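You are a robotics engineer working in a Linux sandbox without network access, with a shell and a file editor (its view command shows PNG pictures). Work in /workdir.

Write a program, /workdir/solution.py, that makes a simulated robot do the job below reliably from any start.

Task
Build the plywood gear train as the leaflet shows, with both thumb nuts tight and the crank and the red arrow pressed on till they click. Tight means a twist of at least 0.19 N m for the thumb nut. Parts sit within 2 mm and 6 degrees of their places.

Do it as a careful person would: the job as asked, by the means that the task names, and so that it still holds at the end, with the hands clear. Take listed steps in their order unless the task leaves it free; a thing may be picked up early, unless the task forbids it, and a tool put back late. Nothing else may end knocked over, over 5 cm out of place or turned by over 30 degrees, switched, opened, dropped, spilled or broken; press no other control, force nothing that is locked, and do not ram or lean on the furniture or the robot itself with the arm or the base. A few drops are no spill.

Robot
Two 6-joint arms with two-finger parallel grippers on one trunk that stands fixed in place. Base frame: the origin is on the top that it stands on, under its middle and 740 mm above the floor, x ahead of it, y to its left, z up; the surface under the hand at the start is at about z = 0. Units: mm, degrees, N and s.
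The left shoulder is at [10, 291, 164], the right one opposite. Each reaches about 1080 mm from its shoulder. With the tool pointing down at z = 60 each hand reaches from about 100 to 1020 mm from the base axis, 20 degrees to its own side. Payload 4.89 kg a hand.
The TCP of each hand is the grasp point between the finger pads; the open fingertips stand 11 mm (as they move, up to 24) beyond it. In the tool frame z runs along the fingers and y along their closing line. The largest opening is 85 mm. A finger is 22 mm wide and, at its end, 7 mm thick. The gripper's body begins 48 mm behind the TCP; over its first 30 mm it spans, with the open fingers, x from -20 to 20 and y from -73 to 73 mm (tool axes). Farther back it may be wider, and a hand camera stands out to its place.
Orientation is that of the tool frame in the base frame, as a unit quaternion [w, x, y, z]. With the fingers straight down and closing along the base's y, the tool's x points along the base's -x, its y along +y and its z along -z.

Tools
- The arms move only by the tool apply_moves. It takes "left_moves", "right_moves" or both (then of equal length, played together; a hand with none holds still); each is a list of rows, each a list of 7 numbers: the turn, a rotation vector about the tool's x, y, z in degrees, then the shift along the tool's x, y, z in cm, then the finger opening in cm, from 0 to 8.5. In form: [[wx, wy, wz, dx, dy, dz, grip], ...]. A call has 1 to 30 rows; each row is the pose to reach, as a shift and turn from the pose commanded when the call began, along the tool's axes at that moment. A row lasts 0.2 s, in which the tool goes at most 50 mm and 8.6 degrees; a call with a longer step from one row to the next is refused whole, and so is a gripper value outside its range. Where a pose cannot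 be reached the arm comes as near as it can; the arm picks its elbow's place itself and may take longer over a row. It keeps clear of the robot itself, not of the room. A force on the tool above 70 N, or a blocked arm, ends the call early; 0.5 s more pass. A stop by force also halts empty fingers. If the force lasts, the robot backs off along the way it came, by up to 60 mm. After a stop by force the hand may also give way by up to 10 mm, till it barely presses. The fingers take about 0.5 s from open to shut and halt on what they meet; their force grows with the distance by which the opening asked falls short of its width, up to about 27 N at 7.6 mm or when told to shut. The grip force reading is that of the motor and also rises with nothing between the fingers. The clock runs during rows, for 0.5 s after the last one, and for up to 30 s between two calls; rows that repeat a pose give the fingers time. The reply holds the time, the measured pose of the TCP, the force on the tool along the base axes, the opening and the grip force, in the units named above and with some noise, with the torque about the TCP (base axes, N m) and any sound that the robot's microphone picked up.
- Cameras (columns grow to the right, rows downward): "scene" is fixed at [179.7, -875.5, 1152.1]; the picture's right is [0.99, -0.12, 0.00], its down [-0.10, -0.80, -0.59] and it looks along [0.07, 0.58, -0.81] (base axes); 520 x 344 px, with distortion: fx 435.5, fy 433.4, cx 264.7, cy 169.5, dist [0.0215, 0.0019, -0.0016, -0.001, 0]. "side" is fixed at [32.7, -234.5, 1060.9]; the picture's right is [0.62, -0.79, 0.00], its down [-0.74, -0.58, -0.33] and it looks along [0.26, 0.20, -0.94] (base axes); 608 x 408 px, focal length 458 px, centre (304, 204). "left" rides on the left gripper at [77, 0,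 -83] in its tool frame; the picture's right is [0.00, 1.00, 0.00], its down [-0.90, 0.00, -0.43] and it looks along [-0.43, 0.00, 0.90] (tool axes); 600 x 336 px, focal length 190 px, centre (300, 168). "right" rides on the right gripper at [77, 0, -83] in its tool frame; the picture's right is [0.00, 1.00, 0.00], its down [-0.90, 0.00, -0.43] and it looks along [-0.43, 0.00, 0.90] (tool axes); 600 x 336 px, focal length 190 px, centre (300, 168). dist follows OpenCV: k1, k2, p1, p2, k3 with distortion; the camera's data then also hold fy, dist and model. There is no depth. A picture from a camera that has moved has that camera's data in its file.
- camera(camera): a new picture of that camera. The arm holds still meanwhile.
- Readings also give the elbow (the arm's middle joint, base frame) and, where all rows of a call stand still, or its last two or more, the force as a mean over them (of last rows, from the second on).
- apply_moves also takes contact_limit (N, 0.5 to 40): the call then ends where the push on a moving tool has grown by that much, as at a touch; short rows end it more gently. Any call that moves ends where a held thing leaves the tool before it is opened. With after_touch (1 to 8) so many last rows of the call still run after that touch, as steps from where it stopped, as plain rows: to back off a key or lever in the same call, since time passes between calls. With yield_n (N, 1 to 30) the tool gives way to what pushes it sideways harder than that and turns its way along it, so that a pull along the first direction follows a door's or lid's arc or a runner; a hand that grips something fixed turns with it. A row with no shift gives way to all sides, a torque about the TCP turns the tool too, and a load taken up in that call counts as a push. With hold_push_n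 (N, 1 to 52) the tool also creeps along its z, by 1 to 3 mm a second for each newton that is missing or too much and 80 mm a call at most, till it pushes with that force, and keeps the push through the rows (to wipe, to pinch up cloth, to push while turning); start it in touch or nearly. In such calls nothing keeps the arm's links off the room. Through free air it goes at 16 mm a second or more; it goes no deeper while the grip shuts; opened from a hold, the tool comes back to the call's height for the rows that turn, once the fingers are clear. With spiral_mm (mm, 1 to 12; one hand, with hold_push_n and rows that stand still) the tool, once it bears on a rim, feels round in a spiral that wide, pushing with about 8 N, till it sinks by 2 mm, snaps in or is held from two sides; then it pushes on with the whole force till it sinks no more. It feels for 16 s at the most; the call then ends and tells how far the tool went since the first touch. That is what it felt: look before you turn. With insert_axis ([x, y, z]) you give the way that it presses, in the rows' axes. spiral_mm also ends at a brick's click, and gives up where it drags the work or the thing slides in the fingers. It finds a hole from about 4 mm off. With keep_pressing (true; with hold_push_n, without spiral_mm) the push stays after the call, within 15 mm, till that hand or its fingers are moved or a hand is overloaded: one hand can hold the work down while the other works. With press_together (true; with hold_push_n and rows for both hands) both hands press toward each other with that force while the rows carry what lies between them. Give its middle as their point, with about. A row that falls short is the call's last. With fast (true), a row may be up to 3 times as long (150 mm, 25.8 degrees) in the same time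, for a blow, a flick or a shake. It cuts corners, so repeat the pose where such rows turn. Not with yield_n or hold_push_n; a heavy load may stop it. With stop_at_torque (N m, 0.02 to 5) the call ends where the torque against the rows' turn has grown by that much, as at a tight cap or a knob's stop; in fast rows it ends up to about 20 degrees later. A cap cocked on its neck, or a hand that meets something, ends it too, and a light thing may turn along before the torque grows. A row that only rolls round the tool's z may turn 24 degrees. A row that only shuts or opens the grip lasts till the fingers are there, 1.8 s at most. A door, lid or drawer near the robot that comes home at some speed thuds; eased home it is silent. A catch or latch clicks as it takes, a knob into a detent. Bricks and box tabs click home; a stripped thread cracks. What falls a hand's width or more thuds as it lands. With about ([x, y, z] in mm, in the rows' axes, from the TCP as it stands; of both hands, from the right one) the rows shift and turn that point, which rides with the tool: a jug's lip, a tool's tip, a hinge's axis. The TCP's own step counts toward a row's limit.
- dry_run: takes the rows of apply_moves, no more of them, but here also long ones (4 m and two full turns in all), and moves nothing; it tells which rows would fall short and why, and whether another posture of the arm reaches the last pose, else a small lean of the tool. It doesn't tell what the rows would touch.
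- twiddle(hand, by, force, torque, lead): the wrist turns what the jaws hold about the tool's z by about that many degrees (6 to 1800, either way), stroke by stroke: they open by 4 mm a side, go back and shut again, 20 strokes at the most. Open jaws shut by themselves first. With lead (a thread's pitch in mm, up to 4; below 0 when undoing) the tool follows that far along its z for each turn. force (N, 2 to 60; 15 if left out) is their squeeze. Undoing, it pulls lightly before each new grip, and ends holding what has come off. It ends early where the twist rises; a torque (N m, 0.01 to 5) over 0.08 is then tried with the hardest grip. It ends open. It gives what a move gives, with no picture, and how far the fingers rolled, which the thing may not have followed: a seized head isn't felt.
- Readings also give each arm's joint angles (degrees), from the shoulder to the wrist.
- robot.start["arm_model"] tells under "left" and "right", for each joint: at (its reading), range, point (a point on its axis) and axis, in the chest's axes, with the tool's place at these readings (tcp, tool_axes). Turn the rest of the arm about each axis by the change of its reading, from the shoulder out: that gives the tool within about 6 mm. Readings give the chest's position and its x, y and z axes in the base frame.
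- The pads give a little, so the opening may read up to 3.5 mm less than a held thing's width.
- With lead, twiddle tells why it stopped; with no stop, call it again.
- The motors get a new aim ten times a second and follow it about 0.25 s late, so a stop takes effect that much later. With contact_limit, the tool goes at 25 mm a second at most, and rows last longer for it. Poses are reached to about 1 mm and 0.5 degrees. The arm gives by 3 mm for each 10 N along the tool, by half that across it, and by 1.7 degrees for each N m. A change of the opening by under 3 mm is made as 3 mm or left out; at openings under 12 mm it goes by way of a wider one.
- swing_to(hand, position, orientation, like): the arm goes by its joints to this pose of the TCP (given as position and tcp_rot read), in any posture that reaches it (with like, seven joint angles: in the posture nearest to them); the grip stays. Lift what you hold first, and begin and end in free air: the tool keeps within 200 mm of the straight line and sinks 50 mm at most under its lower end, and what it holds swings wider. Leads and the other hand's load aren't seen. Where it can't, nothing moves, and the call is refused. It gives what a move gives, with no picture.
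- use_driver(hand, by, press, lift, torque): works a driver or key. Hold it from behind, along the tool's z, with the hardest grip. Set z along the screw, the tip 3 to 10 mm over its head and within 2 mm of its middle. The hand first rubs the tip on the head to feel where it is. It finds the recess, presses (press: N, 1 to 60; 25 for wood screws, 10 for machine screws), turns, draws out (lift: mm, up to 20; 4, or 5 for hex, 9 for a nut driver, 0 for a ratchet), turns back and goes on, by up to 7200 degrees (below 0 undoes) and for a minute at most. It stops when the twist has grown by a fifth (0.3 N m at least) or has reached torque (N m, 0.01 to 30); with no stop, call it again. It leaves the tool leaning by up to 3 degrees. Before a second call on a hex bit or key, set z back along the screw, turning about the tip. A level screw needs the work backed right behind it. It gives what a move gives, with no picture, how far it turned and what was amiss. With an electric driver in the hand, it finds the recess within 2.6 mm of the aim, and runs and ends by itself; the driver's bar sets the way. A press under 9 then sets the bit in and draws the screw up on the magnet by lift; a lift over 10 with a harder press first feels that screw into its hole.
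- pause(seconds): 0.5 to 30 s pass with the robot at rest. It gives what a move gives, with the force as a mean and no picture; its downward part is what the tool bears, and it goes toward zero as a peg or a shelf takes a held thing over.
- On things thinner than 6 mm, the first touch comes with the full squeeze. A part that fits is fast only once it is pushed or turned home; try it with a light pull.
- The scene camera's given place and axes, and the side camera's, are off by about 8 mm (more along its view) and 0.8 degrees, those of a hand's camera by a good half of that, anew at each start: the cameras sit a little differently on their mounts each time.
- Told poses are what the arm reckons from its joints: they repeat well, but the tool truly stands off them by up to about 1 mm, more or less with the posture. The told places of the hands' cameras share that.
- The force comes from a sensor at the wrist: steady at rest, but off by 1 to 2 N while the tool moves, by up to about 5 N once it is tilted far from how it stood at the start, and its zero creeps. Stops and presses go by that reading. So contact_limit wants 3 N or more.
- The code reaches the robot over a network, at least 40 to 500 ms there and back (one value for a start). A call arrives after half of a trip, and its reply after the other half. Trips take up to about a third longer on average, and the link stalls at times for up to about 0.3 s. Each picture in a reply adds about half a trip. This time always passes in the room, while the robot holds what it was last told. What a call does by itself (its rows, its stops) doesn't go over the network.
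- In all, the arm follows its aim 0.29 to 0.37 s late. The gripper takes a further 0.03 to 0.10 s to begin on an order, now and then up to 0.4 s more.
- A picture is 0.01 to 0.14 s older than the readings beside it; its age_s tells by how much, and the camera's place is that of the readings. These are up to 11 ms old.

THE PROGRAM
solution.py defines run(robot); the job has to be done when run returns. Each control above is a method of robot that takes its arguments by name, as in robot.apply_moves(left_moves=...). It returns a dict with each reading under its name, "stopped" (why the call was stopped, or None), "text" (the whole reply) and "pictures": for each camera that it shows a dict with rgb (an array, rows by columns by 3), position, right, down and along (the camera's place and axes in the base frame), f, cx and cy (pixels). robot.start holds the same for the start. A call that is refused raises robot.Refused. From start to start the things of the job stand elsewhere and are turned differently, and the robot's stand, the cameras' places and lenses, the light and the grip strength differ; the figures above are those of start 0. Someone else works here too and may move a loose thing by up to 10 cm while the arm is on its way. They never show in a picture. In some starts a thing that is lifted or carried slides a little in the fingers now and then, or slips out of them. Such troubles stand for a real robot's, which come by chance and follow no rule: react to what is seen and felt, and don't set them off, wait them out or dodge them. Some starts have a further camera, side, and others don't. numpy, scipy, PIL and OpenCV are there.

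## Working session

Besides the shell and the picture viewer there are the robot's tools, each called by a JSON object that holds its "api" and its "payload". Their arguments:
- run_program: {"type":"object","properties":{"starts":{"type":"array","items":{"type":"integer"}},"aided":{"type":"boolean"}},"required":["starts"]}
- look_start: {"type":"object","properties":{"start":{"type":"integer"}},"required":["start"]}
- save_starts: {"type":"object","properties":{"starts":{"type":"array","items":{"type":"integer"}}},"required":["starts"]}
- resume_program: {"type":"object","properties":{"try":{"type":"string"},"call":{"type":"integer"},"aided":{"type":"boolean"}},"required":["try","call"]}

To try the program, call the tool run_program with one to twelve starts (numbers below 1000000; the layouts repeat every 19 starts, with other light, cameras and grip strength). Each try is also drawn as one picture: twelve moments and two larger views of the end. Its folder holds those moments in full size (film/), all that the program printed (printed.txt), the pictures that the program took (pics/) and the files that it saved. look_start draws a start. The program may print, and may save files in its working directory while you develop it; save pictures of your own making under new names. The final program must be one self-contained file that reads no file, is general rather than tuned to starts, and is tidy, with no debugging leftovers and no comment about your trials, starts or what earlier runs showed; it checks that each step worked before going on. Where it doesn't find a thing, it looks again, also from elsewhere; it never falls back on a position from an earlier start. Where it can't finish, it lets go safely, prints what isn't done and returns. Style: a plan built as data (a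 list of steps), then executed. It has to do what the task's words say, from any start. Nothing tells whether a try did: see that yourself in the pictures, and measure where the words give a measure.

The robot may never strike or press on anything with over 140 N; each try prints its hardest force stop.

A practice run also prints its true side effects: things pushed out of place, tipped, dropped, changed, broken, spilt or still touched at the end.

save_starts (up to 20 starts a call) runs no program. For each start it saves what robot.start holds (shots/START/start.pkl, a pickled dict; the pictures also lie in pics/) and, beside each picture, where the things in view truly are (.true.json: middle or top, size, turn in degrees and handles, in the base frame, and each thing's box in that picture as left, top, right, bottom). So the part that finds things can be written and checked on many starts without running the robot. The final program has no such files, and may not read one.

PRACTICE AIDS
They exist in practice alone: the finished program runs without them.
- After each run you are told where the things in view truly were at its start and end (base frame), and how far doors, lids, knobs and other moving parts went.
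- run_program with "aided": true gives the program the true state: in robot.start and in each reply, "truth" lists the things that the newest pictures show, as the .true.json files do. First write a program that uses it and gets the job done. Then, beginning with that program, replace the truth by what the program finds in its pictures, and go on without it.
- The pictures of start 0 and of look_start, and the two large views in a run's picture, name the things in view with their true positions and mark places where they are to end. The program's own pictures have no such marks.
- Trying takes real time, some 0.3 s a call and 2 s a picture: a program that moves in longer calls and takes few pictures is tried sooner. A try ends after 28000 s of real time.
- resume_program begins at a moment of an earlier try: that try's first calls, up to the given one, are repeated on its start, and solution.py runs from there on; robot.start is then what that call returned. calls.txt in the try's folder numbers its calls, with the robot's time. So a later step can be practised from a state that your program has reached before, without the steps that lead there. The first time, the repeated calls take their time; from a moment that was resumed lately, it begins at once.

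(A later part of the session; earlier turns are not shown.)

View /workdir/v/f1.png

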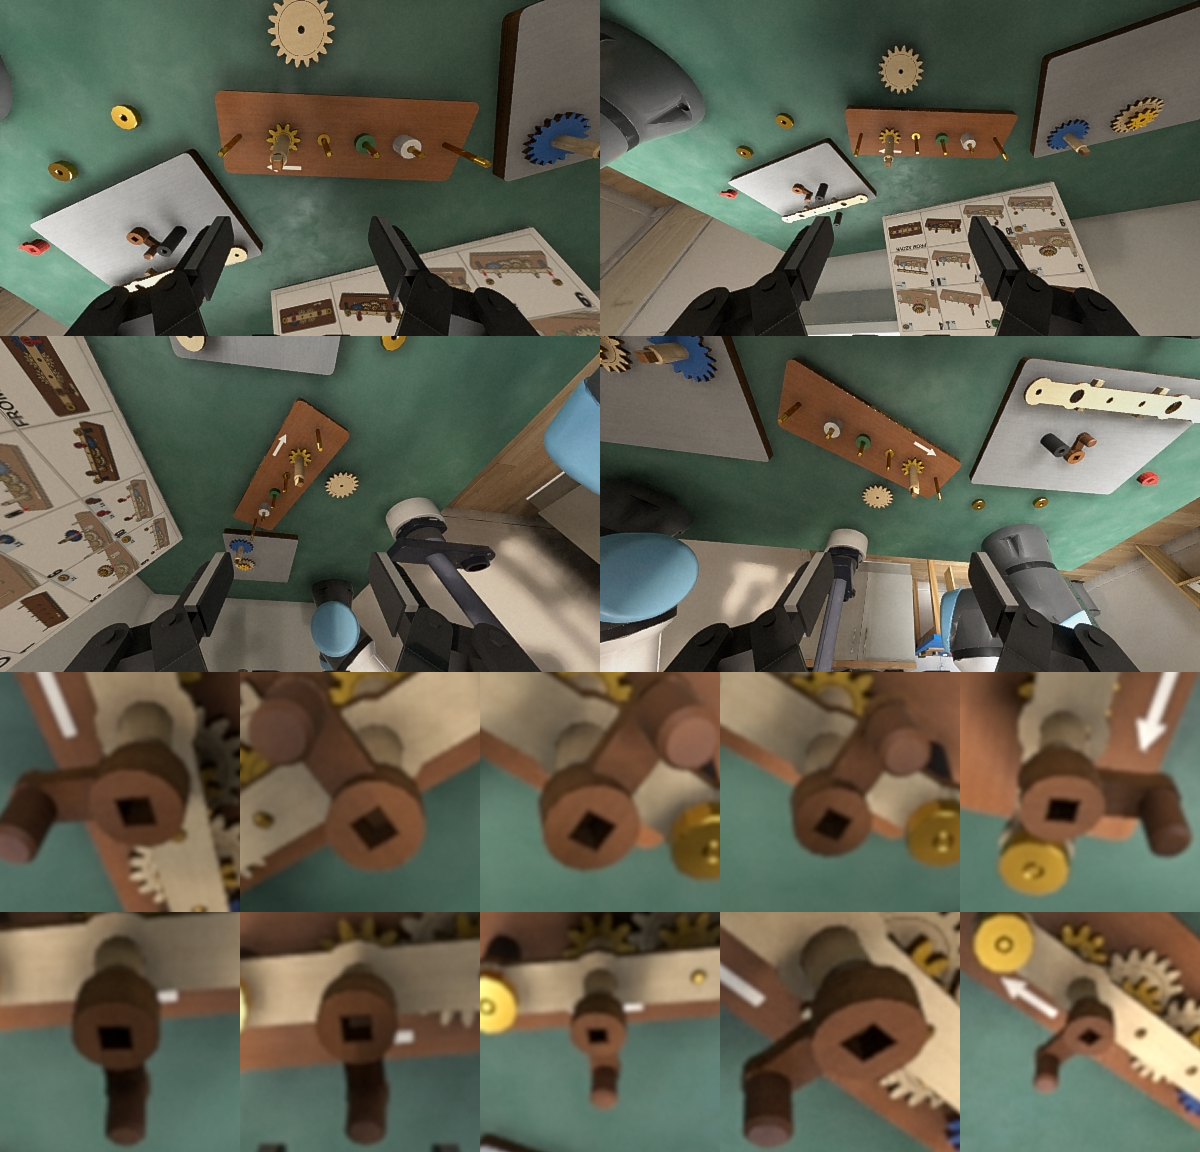

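```bash
cd /workdir; wc -l src/*.py; cat src/d_vision2.py
```

```text
   163 src/a_geometry.py
   379 src/b_shapes.py
   177 src/c_arm.py
   230 src/d_vision.py
   183 src/d_vision2.py
   191 src/e_rig.py
   267 src/f_bench.py
   249 src/g_grasps.py
   398 src/h_skills.py
    39 src/i_plan.py
  2276 total


# ----------------------------------------------------------------------------
# Searching: colour tells where to look, and many poses are tried there.
# ----------------------------------------------------------------------------

TABLE = (90, 560, -700, 760)        # where things are looked for: x and y from and to
PLAIN = 0.62                        # how sure a find is that needs no rival
BOARDS = (BRIDGE_BOARD, GEAR_BOARD)


def rotations(vectors):
    return Rotation.from_rotvec(vectors, degrees=True).as_matrix()


class Search:
    """A search in some pictures among known things. It covers the table, the boards and the things beneath."""

    def __init__(self, views, known, beneath=()):
        self.views = views
        self.beneath = beneath
        self.solids, self.floors = [], []
        self.open = {view: view.open_pixels([]) for view in views}
        self.random = np.random.default_rng(0)
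        for thing in known:
            self.add(thing)

    def add(self, thing):
        """What a known thing covers in the pictures is left out from now on, unless it is searched on."""
        solids, searched = thing.solids(), thing.kind in BOARDS or thing in self.beneath
        floors = solids[:1] if thing.kind in (BASE, *BOARDS) else solids if searched else []
        self.floors += [(thing.kind, solid) for solid in floors]
        if thing.kind not in BOARDS:
            self.solids += solids
            for view, solid in itertools.product(self.views, solids[len(floors) if searched else 0:]):
                corners = apply(inverse(view.camera) @ solid.pose, solid.corners(1.0))
                if corners[:, 2].max() > 30:
                    corners[:, 2] = np.maximum(corners[:, 2], 30)
                    cv2.fillConvexPoly(self.open[view], cv2.convexHull(view.pixels(corners).round().astype("i4")), 0)

    def floor(self, kind, points):
        """The height at which the kind would rest at the points."""
        heights = np.zeros(points.shape[:-1])
        for owner, solid in self.floors:
            local = np.abs((points[..., :2] - solid.pose[:2, 3]) @ solid.pose[:2, :2])
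            beyond = np.linalg.norm(local, axis=-1) - solid.half[0] if solid.round else (local - solid.half[:2]).max(-1)
            top = CRADLE_TOP if (kind, owner) == (BRIDGE, BRIDGE_BOARD) else solid.pose[2, 3] + solid.half[2]
            heights = np.maximum(heights, top * (beyond < -2.5))
        return heights

    def resting(self, kind, turns, anchors, places):
        """Poses with these turns, with the anchor points over these places, let down onto the table."""
        poses = np.tile(np.eye(4), (len(turns), 1, 1))
        poses[:, :3, :3] = turns
        poses[:, :2, 3] = places - (turns @ anchors[..., None])[:, :2, 0]
        if not kind.yaws:
            hull = kind.hull @ turns.transpose(0, 2, 1) + poses[:, None, :3, 3]
            poses[:, 2, 3] = (self.floor(kind, hull) - hull[..., 2]).max(1)
        return poses

    def seeds(self, kind, area):
        """Places in the area with a patch of the kind's colour, the likeliest first."""
        colour, size = kind.colour, kind.patch_size
        step = max(2.5, size / 12)
        grid = np.dstack(np.meshgrid(np.arange(*area[:2], step), np.arange(*area[2:], step), 0.0))
        grid[..., 2] = self.floor(kind, grid) + kind.patch_height
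        total, weight = 0, 0.02
        for view in self.views:
            pixels = view.project(grid)
            seen = sample(self.open[view], pixels) * (250 / np.linalg.norm(grid - view.camera[:3, 3], axis=2)) ** 3
            total, weight = total + seen * sample(view.paint(colour), pixels), weight + seen
        middle, around = (cv2.GaussianBlur(total / weight, (0, 0), k * size / step) for k in (0.4, 1.2))
        response = middle - around
        peaks = (response > 0.07) & (response >= cv2.dilate(response, np.ones((1 + int(2 * size / step),) * 2)))
        peaks &= response > 0.25 * response.max()
        return grid[peaks][np.argsort(-response[peaks])][:10]

    def best_views(self, kind, place, count):
        """The views that show most of the kind at that place."""
        ring = place + np.column_stack([circle(0.7 * kind.radius, corners=12), np.zeros(12)])
        worth = {view: sample(self.open[view], view.project(ring)[None]).mean() ** 2
                 / (norm(view.camera[:3, 3] - place) + kind.radius) for view in self.views}
        ranked = sorted(self.views, key=worth.get, reverse=True)[:count]
        return [view for view in ranked if worth[view] > 0.4 * worth[ranked[0]]]

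    def scores(self, kind, poses, views):
        """How much of the right colours and edges each pose covers."""
        shape, total = kind.shape, np.zeros(len(poses))
        for view in views:
            local = inverse(view.camera) @ poses
            turns, origins = local[:, :3, :3].transpose(0, 2, 1), local[:, None, :3, 3]
            eyes = -(origins @ local[:, :3, :3])[:, 0]
            for colour, spots in shape.spots.items():
                pixels = view.pixels(spots[:, :3] @ turns + origins)
                worth = (sample(view.paint(colour), pixels) - 0.4) * sample(self.open[view], pixels)
                area = np.maximum(cosines(eyes, spots[:, :3], spots[:, 3:6]), 0) * spots[:, 6]
                total += 2 * (worth * area).sum(1) / spots[:, 6].sum() / len(shape.spots)
            points, along, lengths = shape.outline(eyes, 1 + len(shape.edges) // 130 * 2)
            points = points @ turns + origins
            pixels = view.pixels(points)
            along = (view.pixels(points + along @ turns) - pixels) * points[..., 2:] / view.f
            sector = np.round(np.arctan2(along[..., 1], along[..., 0]) * 8 / np.pi).astype(int) % 8
            column, row = np.moveaxis(np.clip(pixels + 0.5, 0, view.size - 1).astype(int), 2, 0)
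            worth = (view.edge_maps()[sector, row, column] - 0.3) * sample(self.open[view], pixels)
            total += 2 * (worth * lengths * np.linalg.norm(along, axis=2)).sum(1) / shape.edges[:, 12].sum()
        return total / len(views)

    def climb(self, kind, turns, seed, views, tilting, keep=10, brood=20):
        """Starts from each turn at the seed and improves the best poses by trial. Returns them, the best first."""
        anchor, size = kind.patch.mean(0), kind.patch_size
        anchors = anchor + (self.random.choice(kind.patch, len(turns)) - anchor) * self.random.random((len(turns), 1))
        poses = self.resting(kind, turns, anchors, seed[:2])
        poses = poses[np.argsort(-self.scores(kind, poses, views))[:keep]]
        for scale in (1, 0.8, 0.6, 0.4, 0.3, 0.2, 0.12, 0.07):
            young = np.repeat(poses, brood, 0)
            steps = self.random.normal(0, scale, (len(young), 5)) * (np.arange(len(young)) % brood > 0)[:, None]
            turns = rotations(steps[:, 2:] * (tilting, tilting, 1) * min(13, 700 / kind.radius)) @ young[:, :3, :3]
            places = (young[:, :3, :3] @ anchor + young[:, :3, 3])[:, :2] + steps[:, :2] * (2 + 0.2 * size)
            young = self.resting(kind, turns, anchor, places)
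            scores = self.scores(kind, young, views).reshape(-1, brood)
            poses = young[scores.argmax(1) + brood * np.arange(len(scores))]
        return poses[np.argsort(-scores.max(1))]

    def likeness(self, kind, pose, views):
        """From 0 to 1: whether enough of the kind in that pose is in sight and has the right colours."""
        facing, seen, agreeing = 1e-6, 1e-6, 0
        for view, (colour, spots) in itertools.product(views, kind.shape.spots.items()):
            eye = apply(inverse(pose), view.camera[:3, 3])
            area = np.maximum(cosines(eye[None], spots[:, :3], spots[:, 3:6]), 0) * spots[:, 6]
            pixels = view.project(apply(pose, spots[:, :3]))[None]
            in_sight = area * sample(self.open[view], pixels)
            facing, seen = facing + area.sum(), seen + in_sight.sum()
            agreeing += (in_sight * sample(view.paint(colour), pixels)).sum()
        return ramp(seen / facing, 0.1, 0.5) * ramp(agreeing / seen, 0.15, 0.45)

    def polish(self, kind, pose, views):
        """Fits a pose to the edges, level if it is nearly so. Returns it and how sure it is."""
        widths = (8, 5, 3, 2, 1.5, 1, 1) if kind.radius > 100 else (2.5, 2, 1.5, 1, 1)
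        if off_level(pose) > 4:
            pose, support = fit(kind, pose, views, self.solids, LYING, widths)
        if off_level(pose) <= 4:
            level = turn(aligning(pose[:3, 2], Z * np.sign(pose[2, 2]))) @ pose
            pose = self.resting(kind, level[None, :3, :3], kind.middle, apply(pose, kind.middle)[:2])[0]
            pose, support = fit(kind, pose, views, self.solids, FLAT, widths)
        return pose, (support + 0.3 * self.scores(kind, pose[None], views)[0]) * self.likeness(kind, pose, views)

    def spun(self, kind, pose, views):
        """The pose turned about its axis to where it fits best."""
        if kind is LEAFLET or not kind.period:
            return pose
        spins = pose @ np.array([turn(angle * Z) for angle in np.arange(0, kind.period, 2.0)])
        return spins[self.scores(kind, spins, views).argmax()]

    def examine(self, kind, seed):
        """The pose that fits best at the seed, and how sure it is."""
        large = kind.radius > 100
        views = self.best_views(kind, seed, 4 if large else 3)
        if not views:
            return None, 0.0
        upright = rotations(np.outer(np.linspace(*kind.yaws or (0, 360), 900 if large else 180), Z))
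        starts = [(upright, False)]
        if not kind.yaws:
            starts.append((Rotation.random(700, self.random).as_matrix(), True))
            if not kind.reversible:
                starts.append((upright @ rotations([180, 0, 0]), False))
        found = []
        for turns, tilting in starts:
            poses = self.climb(kind, turns, seed, views, tilting, keep=12 if tilting else 6)
            for pose in poses[:3 if tilting or large else 1]:
                pose, sure = self.polish(kind, self.spun(kind, pose, views), views)
                found.append((pose, sure - 0.03 * (off_level(pose) > 4)))
        return max(found, key=lambda result: result[1])

    def find(self, kind, area=TABLE):
        """The likeliest thing of the kind in the area, or None, and how sure that is."""
        best, surest = None, 0.0
        for seed in self.seeds(kind, area):
            pose, sure = self.examine(kind, seed)
            if sure > surest and not (kind.yaws and self.floor(kind, pose[None, :3, 3]).any()):
                best, surest = Thing(kind, pose), sure
            if sure > PLAIN and kind.radius < 100:
                break
        return best, surest
```

```bash
cd /workdir; cat src/b_shapes.py
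```

```text
# ----------------------------------------------------------------------------
# The kit. A part's frame lies on its underside, on its axis; the base's x runs
# away from the end that its white arrow points to.
# ----------------------------------------------------------------------------

PLATE_TOP = 20.0
WASHER_TOP = 21.8
BRIDGE_SEAT = 56.0
NUT_SEAT = 62.0
SHOULDER = 79.8
SQUARE_TOP = 90.8
BOARD_TOP = 16.0
CRADLE_TOP = 25.0
AXLES = (-63.9, -21.3, 21.3, 63.9)
AXLE_TOPS = (46.0, 62.0, 62.0, 58.5)
POSTS = (-111.9, 111.9)
POST_TOP = 74.0
PAINTS = {      # log(red / green) and log(blue / green) of a pale and a deep shade, and the spread round them
    "red": ((0.62, -0.1), (1.3, -0.2), 0.22), "blue": ((-0.3, 0.3), (-0.6, 0.6), 0.2),
    "yellow": ((0.08, -0.7), (0.27, -1.3), 0.22), "brass": ((-0.03, -0.47), (0.22, -1.1), 0.23),
    "green": ((-0.38, -0.33), (-0.55, -0.5), 0.12), "brown": ((0.28, -0.25), (0.42, -0.48), 0.11),
    "wood": ((0.01, -0.15), (0.16, -0.32), 0.1), "black": ((-0.04, -0.02), (0.03, 0), 0.15),
    "white": ((0, 0), (0.05, -0.08), 0.1), "grey": ((0, 0), (0.01, -0.01), 0.09),
    "paper": ((0.02, -0.04), (0.2, -0.3), 0.14), "mat": ((-0.18, -0.08), (-0.31, -0.14), 0.09),
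}


def circle(radius, x=0.0, y=0.0, corners=24):
    angle = np.arange(corners) * 2 * np.pi / corners
    return np.column_stack([x + radius * np.cos(angle), y + radius * np.sin(angle)])


def oblong(hx, hy, corner=0.0):
    return np.array([(sx * (hx - corner), sy * (hy - corner)) + corner * toward(start + a)[:2]
                     for sx, sy, start in ((1, 1, 0), (-1, 1, 90), (-1, -1, 180), (1, -1, 270))
                     for a in ((0, 30, 60, 90) if corner else (0,))])


def cog(teeth, flank, phase):
    """A wheel's outline; the flank lists (radius, half width) from a tooth's root to its tip."""
    tooth = [(r, -w) for r, w in flank] + flank[::-1]
    return np.array([r * toward(phase + k * 360 / teeth + math.degrees(math.asin(w / r)))[:2]
                     for k in range(teeth) for r, w in tooth])


SMALL_WHEEL = cog(10, [(11.4, 2.2), (15.0, 2.2), (17.5, 0.65)], 0)
BIG_WHEEL = cog(18, [(23.3, 2.65), (27.0, 2.15), (29.45, 0.68)], 10)


def cosines(eyes, points, normals):
    """How squarely each eye looks at each point's face."""
    squares = (eyes ** 2).sum(1)[:, None] - 2 * eyes @ points.T + (points ** 2).sum(1)
    return (eyes @ normals.T - (points * normals).sum(1)) / np.sqrt(squares + 1e-6)


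class Shape:
    """What a camera can see of a thing: sharp edges, round walls, painted spots, and its bulk."""

    def __init__(self, spacing=2.0):
        self.spacing = spacing
        self.edges = np.zeros((0, 13))
        self.walls = np.zeros((0, 5))
        self.spots = {}
        self.solids = []

    def line(self, a, b, face, other):
        """An edge, seen where one of the two faces that meet at it is."""
        a, b = np.asarray(a, float), np.asarray(b, float)
        count = max(1, round(norm(b - a) / self.spacing))
        rows = [np.r_[a + (b - a) * (k + 0.5) / count, unit(b - a), face, other, norm(b - a) / count]
                for k in range(count)]
        self.edges = np.vstack([self.edges, rows])

    def rim(self, outline, z, face=Z, walled=False, closed=True):
        corners = np.column_stack([outline, np.full(len(outline), z)])
        for a, b in zip(corners, np.roll(corners, -1, 0) if closed else corners[1:]):
            self.line(a, b, face, np.cross(unit(b - a), Z) if walled else face)

    def wall(self, radius, z0, z1, x=0.0, y=0.0):
        """A round wall, whose outline depends on the eye."""
        count = max(2, round((z1 - z0) / self.spacing))
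        rows = [(x, y, z0 + (z1 - z0) * (k + 0.5) / count, radius, (z1 - z0) / count) for k in range(count)]
        self.walls = np.vstack([self.walls, rows])

    def paint(self, colour, points, normals, area):
        rows = np.column_stack([points, np.broadcast_to(normals, np.shape(points)),
                                np.full(len(points), area / len(points))])
        self.spots[colour] = np.vstack([self.spots.get(colour, np.zeros((0, 7))), rows])

    def paint_ring(self, colour, inner, outer, z, face=Z, y=0.0):
        k = np.arange(24)
        radius = np.sqrt(inner ** 2 + (outer ** 2 - inner ** 2) * (k + 0.5) / len(k))
        points = np.column_stack([radius * np.cos(2.4 * k), y + radius * np.sin(2.4 * k), np.full(len(k), z)])
        self.paint(colour, points, face, np.pi * (outer ** 2 - inner ** 2))

    def paint_wall(self, colour, radius, z0, z1, y=0.0):
        k = np.arange(24)
        normals = np.column_stack([np.cos(2.4 * k), np.sin(2.4 * k), np.zeros(len(k))])
        points = normals * radius + np.outer(z0 + (z1 - z0) * (k + 0.5) / len(k), Z) + y * Y
        self.paint(colour, points, normals, 2 * np.pi * radius * (z1 - z0))

    def paint_patch(self, colour, xs, ys, z, face=Z):
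        points = [(x, y, z) for x in np.linspace(*xs) for y in np.linspace(*ys)]
        self.paint(colour, np.array(points), face, (xs[1] - xs[0]) * (ys[1] - ys[0]))

    def drum(self, colour, radius, height, hole):
        self.wall(radius, 0, height)
        self.paint_wall(colour, radius, 0, height)
        self.solids.append(cylinder(radius, 0, height))
        for z, face in ((0, -Z), (height, Z)):
            self.rim(circle(radius), z, face, walled=True)
            self.rim(hole, z, face)
            self.paint_ring(colour, norm(hole[0]), radius, z, face)

    def wheel(self, colour, outline, z0, covered=3.5):
        radii = np.hypot(*outline.T)
        self.solids.append(cylinder(radii.max(), z0, z0 + 6))
        for z, face, inner in ((z0, -Z, 3.5), (z0 + 6, Z, covered)):
            self.rim(outline, z, face)
            self.paint_ring(colour, inner, radii.min() + 1.5, z, face)

    def shaft(self, shoulder, foot):
        top = shoulder + 11
        self.wall(7, foot, shoulder - 1.4)
        self.paint_wall("wood", 7, foot, shoulder)
        self.rim(circle(7, corners=16), shoulder - 1.4, walled=True)
        self.rim(oblong(3.1, 3.95), top)
        for sx, sy in itertools.product((-1, 1), repeat=2):
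            self.line((4 * sx, 3.95 * sy, shoulder), (4 * sx, 3.95 * sy, top - 1), sx * X, sy * Y)
        self.solids += [cylinder(7, foot, shoulder - 1), box(-4, 4, -4, 4, shoulder - 1, top - 0.5)]

    def outline(self, eyes, step=1):
        """For each eye in the shape's frame: edge points, their directions and their seen lengths."""
        edges = self.edges[::step]
        points, along = (np.broadcast_to(edges[:, k:k + 3], (len(eyes), len(edges), 3)) for k in (0, 3))
        facing = np.maximum(*(cosines(eyes, edges[:, :3], edges[:, k:k + 3]) for k in (6, 9)))
        parts = [(points, along, (facing > 0.12) * edges[:, 12] * step)]
        offset = eyes[:, None, :2] - self.walls[:, :2]
        radius, far = self.walls[:, 3], np.linalg.norm(offset, axis=2) + 1e-6
        for side in (-1, 1):
            angle = np.arctan2(offset[..., 1], offset[..., 0]) + side * np.arccos(np.minimum(1, radius / far))
            points = self.walls[:, :3] + radius[:, None] * np.stack([np.cos(angle), np.sin(angle), 0 * angle], 2)
            parts.append((points, np.broadcast_to(Z, points.shape), (far > 2 * radius) * self.walls[:, 4]))
        return [np.concatenate(column, 1) for column in zip(*parts)]

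    def hull(self):
        """Points on the outside of the bulk."""
        points = []
        for solid in self.solids:
            hx, hy, hz = solid.half
            ring = circle(hx, corners=16) if solid.round else [
                (x, y) for x in np.linspace(-hx, hx, 2 + int(hx / 6)) for y in (-hy, hy)]
            levels = np.linspace(-hz, hz, 2 + int(hz / 8))
            points.append(apply(solid.pose, [(x, y, z) for x, y in ring for z in levels]))
        return np.vstack(points)


def ring_shape(colour, radius, height):
    shape = Shape()
    shape.drum(colour, radius, height, circle(3.55, corners=10))
    return shape


def nut_shape():
    """A disc that stands on a collar."""
    shape = Shape()
    shape.wall(12.6, 3.2, 11.3)
    shape.paint_wall("brass", 12.6, 2.5, 12)
    collar = np.column_stack([circle(7.2, corners=24), np.zeros(24)])
    for (a, b), z in itertools.product(zip(collar, np.roll(collar, -1, 0)), (0, 2.7)):
        shape.line(a + z * Z, b + z * Z, unit(a + b), unit(a + b))
    for z, edge, face in ((0, 3.2, -Z), (12, 11.3, Z)):
        shape.rim(circle(12.6), edge, face, walled=True)
        shape.rim(circle(3.7, corners=10), z, face)
        shape.paint_ring("brass", 3.7, 12.6, z, face)
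    shape.solids += [cylinder(12.6, 2.5, 12), cylinder(7.2, 0, 2.5)]
    return shape


def shaft_gear_shape(colour, outline, shoulder):
    shape = Shape(2.5)
    shape.wheel(colour, outline, 0, covered=7.5)
    shape.rim(circle(3.2, corners=10), 0, -Z)
    shape.shaft(shoulder, 6)
    return shape


def square_shape():
    """The end of a shaft, from its shoulder up."""
    shape = Shape(1.2)
    shape.shaft(0, -8)
    return shape


def double_gear_shape():
    shape = Shape(3.0)
    shape.wheel("wood", BIG_WHEEL, 0, covered=17)
    shape.wheel("yellow", SMALL_WHEEL, 9)
    shape.spots["yellow"] = shape.spots["yellow"][shape.spots["yellow"][:, 5] > 0]
    shape.rim(circle(3.1, corners=10), 0, -Z)
    shape.rim(circle(3.1, corners=10), 15)
    return shape


def pointer_shape(colour, outline):
    """A hub with a square hole and a flat arm that points along -y."""
    shape = Shape()
    shape.drum(colour, 11, 12, oblong(4, 4))
    shape.edges = shape.edges[(shape.edges[:, 2] > 0) | (shape.edges[:, 1] > outline[0][1] + 0.5)]
    for z, face in ((0, -Z), (6, Z)):
        shape.rim(np.array(outline, float), z, face, walled=True, closed=False)
        shape.paint_patch(colour, (-3, 3, 2), (-27, -12, 5), z, face)
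    return shape


def arrow_shape():
    shape = pointer_shape("red", [(-4, -10.2), (-4, -20), (-8, -20), (0, -33.2), (8, -20), (4, -20), (4, -10.2)])
    shape.solids += [box(-4, 4, -29, -10, 0, 6), box(-7, 7, -23, -20, 0, 6), box(-1, 1, -33, -29, 0, 6)]
    return shape


def crank_shape():
    shape = pointer_shape("brown", [(-6, -9.2), (-6, -24.6), (-7, -28), (-5, -33), (0, -35),
                                    (5, -33), (7, -28), (6, -24.6), (6, -9.2)])
    shape.wall(6, 6, 21, y=-28)
    shape.rim(circle(6, y=-28, corners=14), 21, walled=True)
    shape.paint_ring("brown", 0, 6, 22, y=-28)
    shape.paint_wall("brown", 6, 6, 22, y=-28)
    shape.solids += [box(-6, 6, -34, -10, 0, 6), cylinder(6, 6, 21.5, y=-28)]
    return shape


def bridge_shape():
    shape = Shape(3.5)
    bosses = (POSTS[0], AXLES[0], AXLES[3], POSTS[1])
    side = [POSTS[0] * X + 14 * toward(a) for a in np.linspace(180, 308, 9)]
    for x in bosses[1:3]:
        side += [x * X + 14 * toward(a) for a in np.linspace(232, 308, 6)]
    side += [POSTS[1] * X + 14 * toward(a) for a in np.linspace(232, 360, 9)[:-1]]
    outline = np.vstack([side, -np.array(side)])[:, :2]
    for z, face in ((0, -Z), (6, Z)):
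        shape.rim(outline, z, face)
        shape.paint_patch("wood", (-120, 120, 17), (-9, 9, 2), z, face)
        for x in AXLES + POSTS:
            shape.rim(circle(7.3 if x in bosses[1:3] else 3.2, x, corners=10), z, face)
    shape.solids += [box(-126, 126, -11, 11, 0, 6)] + [cylinder(14, 0, 6, x) for x in bosses]
    return shape


def base_shape():
    shape = Shape(4.0)
    shape.rim(oblong(133, 45, 8), PLATE_TOP)
    shape.solids.append(box(-133, 133, -45, 45, 0, PLATE_TOP))
    shape.paint_patch("brown", (-126, 126, 12), (-24, 38, 4), PLATE_TOP)
    shape.paint_patch("white", (-78, -46, 5), (-36, -34, 2), PLATE_TOP)
    shape.spacing = 2.5
    shape.rim(np.array([(-85.3, -35), (-71.3, -41.5), (-71.3, -37.5), (-43.8, -37.5),
                        (-43.8, -32.5), (-71.3, -32.5), (-71.3, -28.5)]), PLATE_TOP)
    for x in AXLES:
        shape.rim(circle(6.95, x, corners=16), WASHER_TOP)
    shape.spacing = 4.0
    for x, top in zip(AXLES + POSTS, AXLE_TOPS + (POST_TOP, POST_TOP)):
        shape.wall(2.9, WASHER_TOP + 2, top - 2, x)
        shape.solids.append(cylinder(3, PLATE_TOP, top, x))
    return shape


def board_shape(hx, hy, cradle=False):
    shape = Shape(8.0)
    shape.rim(oblong(hx, hy, 6), BOARD_TOP)
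    shape.paint_patch("grey", (8 - hx, hx - 8, 8), (8 - hy, hy - 8, 6), BOARD_TOP)
    shape.solids.append(box(-hx, hx, -hy, hy, 0, BOARD_TOP))
    if cradle:
        shape.solids += [box(x - 4, x + 4, 45, 79, BOARD_TOP, CRADLE_TOP + 4) for x in (-39, 39)]
    return shape


def leaflet_shape():
    """The sheet leans back along y from its lower edge, on a stand."""
    shape = Shape(10.0)
    lean = shift(0, 0, 5) @ turn([60.2, 0, 0])
    corners = apply(lean, [(-210, 0, 0), (210, 0, 0), (210, 297, 0), (-210, 297, 0)])
    for a, b in zip(corners, np.roll(corners, -1, 0)):
        shape.line(a, b, lean[:3, 2], lean[:3, 2])
    spots = [(x, y, 0) for x in np.linspace(-200, 200, 12) for y in (8, 30, 100)]
    shape.paint("paper", apply(lean, spots), Z, 400 * 50)
    around = [(x, -10, 0) for x in np.linspace(-200, 200, 12)]
    around += [(x, y, 0) for x in (-250, -235, -220, 220, 235, 250) for y in (5, 15)]
    shape.paint("mat", np.array(around), Z, 400 * 50)
    shape.solids += [box(-210, 210, 0, 297, -4, 0).moved(lean), box(-150, 150, 70, 193, 0, 130)]
    return shape


@dataclass(eq=False)
class Handle:
    """A place to take a thing by: the fingers close on the z axis of its frame."""
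    width: float
    zone: tuple                             # the heights at which the pads may bear
    closings: range = range(0, 360, 15)     # the headings along which they may close
    frame: np.ndarray = field(default_factory=lambda: np.eye(4))


def faces(z0, z1, radius, x=0.0, y=0.0):
    """A handle across two flat faces."""
    return Handle(z1 - z0, (-radius, radius), range(90, 360, 180), shift(x, y, (z0 + z1) / 2) @ turn(90 * X))


def ring_handles(radius, height):
    return Handle(2 * radius, (0, height)), faces(0, height, radius - 1)


SMALL_RIM = Handle(33.7, (0, 6), range(18, 360, 36))
BIG_RIM = (Handle(58.2, (0, 6), range(0, 360, 20)), *(faces(0, 6, 4, *23 * toward(a)[:2]) for a in range(0, 360, 45)))


@dataclass(eq=False)
class Kind:
    """A kind of thing: its shape, its symmetry and where the fingers take it."""
    name: str
    shape: Shape
    period: float = 360.0       # it looks the same after this turn about z; 0 if it is round
    reversible: bool = False    # it is the same upside down
    handles: tuple = ()         # it is fitted by the first; the others serve to get it out of an awkward place
    yaws: tuple = ()            # of a thing that only ever stands upright, from and to

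    def __post_init__(self):
        self.hull = self.shape.hull()
        self.balls = np.pad(self.hull, ((0, 0), (0, 1)))
        self.height = self.hull[:, 2].max()
        self.middle = (self.hull.min(0) + self.hull.max(0)) / 2
        self.radius = np.linalg.norm(self.hull - self.middle, axis=1).max()
        self.colour = next(colour for colour in PAINTS if colour in self.shape.spots)
        spots = self.shape.spots[self.colour]
        self.patch = spots[:, :3]
        self.patch_height = np.average(spots[:, 2], weights=spots[:, 6] * (0.3 + spots[:, 5]).clip(0))
        self.patch_size = 0.55 * math.sqrt(spots[:, 6] @ (0.15 + 0.85 * spots[:, 5]).clip(0))
        flips = [np.eye(4), about(self.height / 2 * Z, 180 * X)][:1 + self.reversible]
        self.twins = np.array([turn(spin * Z) @ flip for flip in flips for spin in np.arange(0, 360, self.period or 15)])


@dataclass(eq=False)
class Thing:
    """A thing on the table."""
    kind: Kind
    pose: np.ndarray

    @property
    def middle(self):
        return apply(self.pose, self.kind.middle)

    def solids(self):
        return [solid.moved(self.pose) for solid in self.kind.shape.solids]


BASE = Kind("base", base_shape(), yaws=(0, 360))
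LEAFLET = Kind("leaflet", leaflet_shape(), yaws=(-115, -65))
GEAR_BOARD = Kind("gear board", board_shape(125, 90), 180, yaws=(0, 180))
BRIDGE_BOARD = Kind("bridge board", board_shape(135, 90, cradle=True), 180, yaws=(0, 180))
SHORT_SPACER = Kind("short spacer", ring_shape("green", 10, 9), 0, True, ring_handles(10, 9))
TALL_SPACER = Kind("tall spacer", ring_shape("white", 10, 18), 0, True, ring_handles(10, 18))
SLEEVE = Kind("pillar sleeve", ring_shape("black", 9, 36), 0, True, ring_handles(9, 36))
NUT = Kind("thumb nut", nut_shape(), 0, False, (Handle(25.4, (3, 11.5)), faces(0, 12, 6.5)))
PINION = Kind("drive pinion", shaft_gear_shape("yellow", SMALL_WHEEL, 58), 180, False,
              (Handle(14, (8, 56)), SMALL_RIM, Handle(8, (59, 68), range(0, 360, 90))))
OUTPUT_GEAR = Kind("output gear", shaft_gear_shape("blue", BIG_WHEEL, 40), 180, False,
                   (Handle(14, (8, 38)), *BIG_RIM, Handle(8, (41, 50), range(0, 360, 90))))
DOUBLE_GEAR = Kind("double gear", double_gear_shape(), 180, False,
                   (Handle(33.7, (9, 15), SMALL_RIM.closings), *BIG_RIM, faces(0, 15, 11)))
BRIDGE = Kind("bridge plate", bridge_shape(), 180, True,
              tuple(Handle(22.2, (0, 6), range(90, 360, 180), shift(x, 0, 0)) for x in (0, -20, 20, -38, 38, -88, 88)))
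CRANK = Kind("crank", crank_shape(), 360, False,
             (*ring_handles(11, 12), Handle(12, (7, 21), frame=shift(0, -28, 0)), faces(0, 22, 5, y=-28)))
ARROW = Kind("arrow", arrow_shape(), 360, False, (*ring_handles(11, 12), faces(0, 6, 6, y=-23)))
SQUARE = Kind("square", square_shape())
TOOTH = {PINION: 36, OUTPUT_GEAR: 20}       # the turn from tooth to tooth of the gears that end in a square
GEARS = (PINION, DOUBLE_GEAR, OUTPUT_GEAR)
RATIO = 18 / 10
```

```bash
cd /workdir; cat src/f_bench.py
```

```text
# ----------------------------------------------------------------------------
# Finding the things on the table and keeping track of them.
# ----------------------------------------------------------------------------

KIT = (BRIDGE, OUTPUT_GEAR, DOUBLE_GEAR, DOUBLE_GEAR, PINION, ARROW, CRANK,
       NUT, NUT, SLEEVE, SLEEVE, SHORT_SPACER, TALL_SPACER)
FOUND = 0.3         # how sure a find has to be,
LIKELY = 0.5        # and how sure to need no second look
STILL_THERE = 0.33  # the share of the base's edges that has to be where it is expected
CLOSE = 190.0       # how far the camera is from a thing that it studies
LEANS = (0, 10, -10, 20, -20, 30, -30)
STEEP_LAST = (-20, -10, 0, 10, 20, 30)


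def around(place, reach):
    return place[0] - reach, place[0] + reach, place[1] - reach, place[1] + reach


def room_walls(left, leaflet):
    """The wall on the left, and the one behind the leaflet with its window sill."""
    return [box(-500, 900, left, left + 50, 0, 1500), box(leaflet.pose[0, 3] + 150, 1000, -1200, 1200, 0, 1500)]


def read_square(gear, views, solids):
    """A gear looks alike from tooth to tooth; its square tells which tooth is which. Returns its pose."""
    spins = [gear.pose @ turn(spin * Z) for spin in range(0, 180, TOOTH[gear.kind])]
    up = shift(0, 0, gear.kind.height - SQUARE.height)
    supports = [fit(SQUARE, pose @ up, views, solids, (0.5, 0.5, 0.3, 0.01, 0.01, 0.01), (1.5, 1, 0.7))[1] for pose in spins]
    return spins[int(np.argmax(supports))] if max(supports) > 0.12 else gear.pose


class Bench(Rig):
    """The robot with its eyes."""

    def __init__(self, robot):
        super().__init__(robot)
        self.base = None
        self.left = self.arms[0].root[1] + 170
        self.fitted = {}
        self.failed = []    # tool poses in which a grasp did not work
        self.ranges = itertools.cycle((250, 330, 200))

    def picture(self, arm):
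        self.call("pause", seconds=0.5)
        return View(self.robot.camera(camera=arm.name)["pictures"][arm.name], arm, self.other(arm))

    def park(self, arm):
        if norm(arm.pose[:3, 3] - arm.home[:3, 3]) > 10:
            self.travel(arm, arm.home)

    def look_at(self, arm, target, distance, swing=0, leans=LEANS, slack=180):
        """A picture of the target with the camera swung round the hand by about that much, or None."""
        side = arm.facing + swing
        options = sorted(itertools.product(leans, range(-slack, slack + 1, 30)),
                         key=lambda option: leans.index(option[0]) + abs(option[1]) / 45)
        poses = np.array([pointing_down((0, 0, 0), side + more, lean) for lean, more in options])
        poses[:, :3, 3] = target - (poses @ arm.mount @ np.r_[unit((0, -0.2, 1)) * distance, 1])[:, :3]
        for pose in poses[self.gaps(arm, poses, arm.opening, self.solids(arm.load)) > 15][:12]:
            if self.go(arm, pose):
                return self.picture(arm)
        return None

    def overview(self, x):
        """A picture from high up by each hand."""
        waiting = list(self.arms)
        for arm in self.arms * 2:
            if arm in waiting and self.go(arm, pointing_down((x, arm.front[1], 340), 180)):
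                waiting.remove(arm)
        return [self.picture(arm) for arm in self.arms]

    def find_base(self):
        """Finds the base, the leaflet behind it and the wall on the left."""
        for arm in self.arms:
            self.glide(arm, shift(0, 0, max(0, 340 - arm.pose[2, 3])) @ arm.pose, 44)
        self.walls = [box(400, 800, -900, 900, 0, 280)]
        views = []
        for x in (330, 400, 260):
            views += self.overview(x)
            for view in views[:2]:
                view.arm.cast = colour_cast(view)
            search = Search(views, [])
            self.base, sure = search.find(BASE)
            if sure > 0.4:
                search.add(self.base)
                leaflet, sure = search.find(LEAFLET, (400, 640, -400, 500))
                if sure > 0.4:
                    self.things = [self.base, leaflet]
                    self.left = left_edge(views) or self.left
                    self.walls = room_walls(self.left, leaflet)
                    self.arms[0].home[1, 3] = min(self.arms[0].home[1, 3], self.left - 210)
                    return views
        raise Trouble("the base and the leaflet are not to be seen")

    def scan(self, arm, distance=280):
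        """Pictures of the arm's half of the table."""
        self.park(self.other(arm))
        places = ((210, 160), (400, 160), (400, 330), (400, 500), (210, 500), (210, 330))
        views = [self.look_at(arm, (x, self.left - 690 + y * arm.side, 10), distance,
                              -90 * arm.side - arm.facing, (10, 0, 20, -10)) for x, y in places]
        return [view for view in views if view]

    def circle_base(self, arm, distance):
        """Pictures of the base from four sides."""
        self.park(self.other(arm))
        views = [self.look_at(arm, self.base.pose[:3, 3] + PLATE_TOP * Z, distance, side * arm.side - arm.facing, slack=30)
                 for side in (90, 180, 270, 0)]
        return [view for view in views if view]

    def survey(self):
        """Finds how the cameras sit on the hands, and where everything is."""
        for distance in (230, 200, 260):
            far, close, views = self.find_base(), [], []
            for arm in self.arms:
                close += self.circle_base(arm, distance)
                views += self.scan(arm)
            self.base.pose, support = calibrate(self.arms, self.base.pose, close, far[-2:])
            if support > 0.3:
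                self.take_stock(far + close + views)
                return self.turn_cradle()
        raise Trouble("the cameras show the base too poorly")

    def take_stock(self, views):
        """Finds the boards, and the parts that are not yet fitted."""
        self.things = [thing for thing in self.things if thing.kind not in KIT] + list(self.fitted.values())
        search = Search(views, self.things)
        boards = sorted((kind for kind in BOARDS if not self.loose(kind)), key=lambda kind: -search.find(kind)[1])
        for kind in (*boards, *KIT):
            thing, sure = search.find(kind) if self.missing(kind) else (None, 0)
            if sure > FOUND:
                search.add(thing)
                self.things.append(thing)

    def turn_cradle(self):
        """The bridge plate lies on the side of its board that has the cradle."""
        for board, bridge in itertools.product(self.loose(BRIDGE_BOARD), self.loose(BRIDGE)):
            if apply(inverse(board.pose), bridge.middle)[1] < 0:
                board.pose = board.pose @ turn(180 * Z)

    def loose(self, kind):
        return [thing for thing in self.things if thing.kind is kind and thing not in self.fitted.values()]

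    def missing(self, kind):
        return sum(thing.kind is kind for thing in self.things) < (*BOARDS, *KIT).count(kind)

    def others(self, thing):
        return [other for other in self.things if other is not thing and other not in (arm.load for arm in self.arms)]

    def on_base(self, part):
        return self.base.solids()[0].distance(part.middle * (1, 1, 0)) < 0

    def spot(self, thing, views, reach):
        """Looks for the thing in the pictures, that far round its place: on the table, else on the base, else on
        what is built there. Returns how sure the find is; among the base's many edges it counts for less."""
        built = [part for part in self.fitted.values() if part.kind is not thing.kind]
        best, surest = thing.pose, 0.0
        for beneath in ([], [self.base], [self.base, *built])[:2 + bool(built)]:
            search, doubt = Search(views, self.others(thing), beneath), 0.12 * bool(beneath)
            pose, sure = search.polish(thing.kind, thing.pose, views)
            if sure < PLAIN:
                found, surer = search.find(thing.kind, around(thing.middle, reach))
                if surer > sure + 0.03:
                    pose, sure = found.pose, surer
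            if sure - doubt > surest:
                best, surest = pose, sure - doubt
            if surest > LIKELY:
                break
        if surest > FOUND:
            thing.pose = best
        return surest

    def nearest_arm(self, place):
        return self.arms_by_distance(place)[0]

    def arms_by_distance(self, place):
        return self.arms[::-1] if place[1] < 0 else self.arms

    def look_round(self, arm, target, distance=120):
        """Close pictures of the target from three sides."""
        self.park(self.other(arm))
        views = []
        for swing in (0, 70, 70):
            tries = (self.look_at(arm, target, distance + more, swing, STEEP_LAST) for more in (0, 50, 110))
            views += itertools.islice(filter(None, tries), 1)
        return views

    def study(self, thing):
        """Looks closely at a loose thing, and all round if it is gone. Returns the pictures that show it."""
        views, swings = [], [120, 120, 0]
        distance, swing = CLOSE, 0
        for _ in range(7):
            before = thing.middle
            arm = self.nearest_arm(before)
            self.park(self.other(arm))
            view = self.look_at(arm, before, distance + thing.kind.radius / 2, swing, STEEP_LAST if views else LEANS)
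            views += [view] if view else []
            sure = self.spot(thing, views, 140) if view else 0
            if sure > FOUND and distance == CLOSE and norm(thing.middle - before) < 30:
                views = self.walk_round(arm, thing, view, sure)
                if views:
                    return views
                break
            if sure < FOUND and not swings:
                break
            distance, swing = (CLOSE, 0) if sure > FOUND else (300, swings.pop())
        self.things.remove(thing)
        raise Trouble(f"the {thing.kind.name} is no longer where it was")

    def walk_round(self, arm, thing, first, sure):
        """Looks from other sides too where a find is in doubt, lies askew, or has a square or a collar to be read.
        Returns the pictures; none if they tell against the find."""
        kind = thing.kind
        plain = sure > LIKELY and off_level(thing.pose) < 4 and not self.on_base(thing) and not self.failed
        if plain and kind not in (*TOOTH, NUT):
            return [first]
        target = apply(thing.pose, (kind.height - 8) * Z) if kind in TOOTH and plain else thing.middle
        views = [first, *self.look_round(arm, target, max(120, 1.6 * kind.radius))]
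        if not plain and self.spot(thing, views, 40) < 0.8 * FOUND:
            return []
        solids, level = self.solids(thing), off_level(thing.pose) < 4
        starts = [thing.pose, thing.pose @ about(kind.middle, 180 * X)][:1 + (kind is NUT)]
        fits = [fit(kind, start, views, solids, FLAT if level else FREE, (2, 1.5, 1, 1)) for start in starts]
        thing.pose, _ = max(fits, key=lambda result: result[1])
        if self.on_base(thing):
            thing.pose, _ = fit(kind, thing.pose, views, solids, FREE, (2, 1.5, 1, 1))
        if kind in TOOTH:
            thing.pose = read_square(thing, views, solids)
        return views

    def hunt(self, kind):
        """The loose things of the kind; where one is missing, the whole table and the base are searched again."""
        if self.missing(kind):
            distance = next(self.ranges)
            views = [view for arm in self.arms for view in self.scan(arm, distance)]
            views += self.circle_base(self.nearest_arm(self.base.middle), distance - 30)
            self.take_stock(views)
            stray = Thing(kind, self.base.pose)
            if self.missing(kind) and self.spot(stray, views, 180) > FOUND:
                self.things.append(stray)
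        if not self.loose(kind):
            raise Trouble(f"no {kind.name} is to be seen")
        return self.loose(kind)

    def refit_base(self, view):
        """Fits the base anew and moves the parts on it along. Returns how well it fits."""
        hiding = [*self.fitted.values(), *filter(None, [view.arm.load])]
        solids = [solid for thing in hiding for solid in thing.solids()]
        level = flat(*self.base.pose[:2, 3], 0, yaw_of(self.base.pose))
        pose, support = fit(BASE, level, [view], solids, FLAT, (5, 3, 2, 1.5, 1, 1))
        if support > STILL_THERE:
            self.move_base(pose)
        return support

    def find_base_again(self, arm):
        """Looks for the base from higher up."""
        views = [self.look_at(arm, self.base.middle, 330, swing) for swing in (0, 90)]
        known = [thing for thing in self.others(self.base) if thing not in self.fitted.values()]
        base, sure = Search([view for view in views if view], known).find(BASE, around(self.base.middle, 160))
        if sure < FOUND:
            raise Trouble("the base is not where it was")
        self.move_base(base.pose)

    def move_base(self, pose):
        change = pose @ inverse(self.base.pose)
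        for thing in (self.base, *self.fitted.values()):
            thing.pose = rigid(change @ thing.pose)
```

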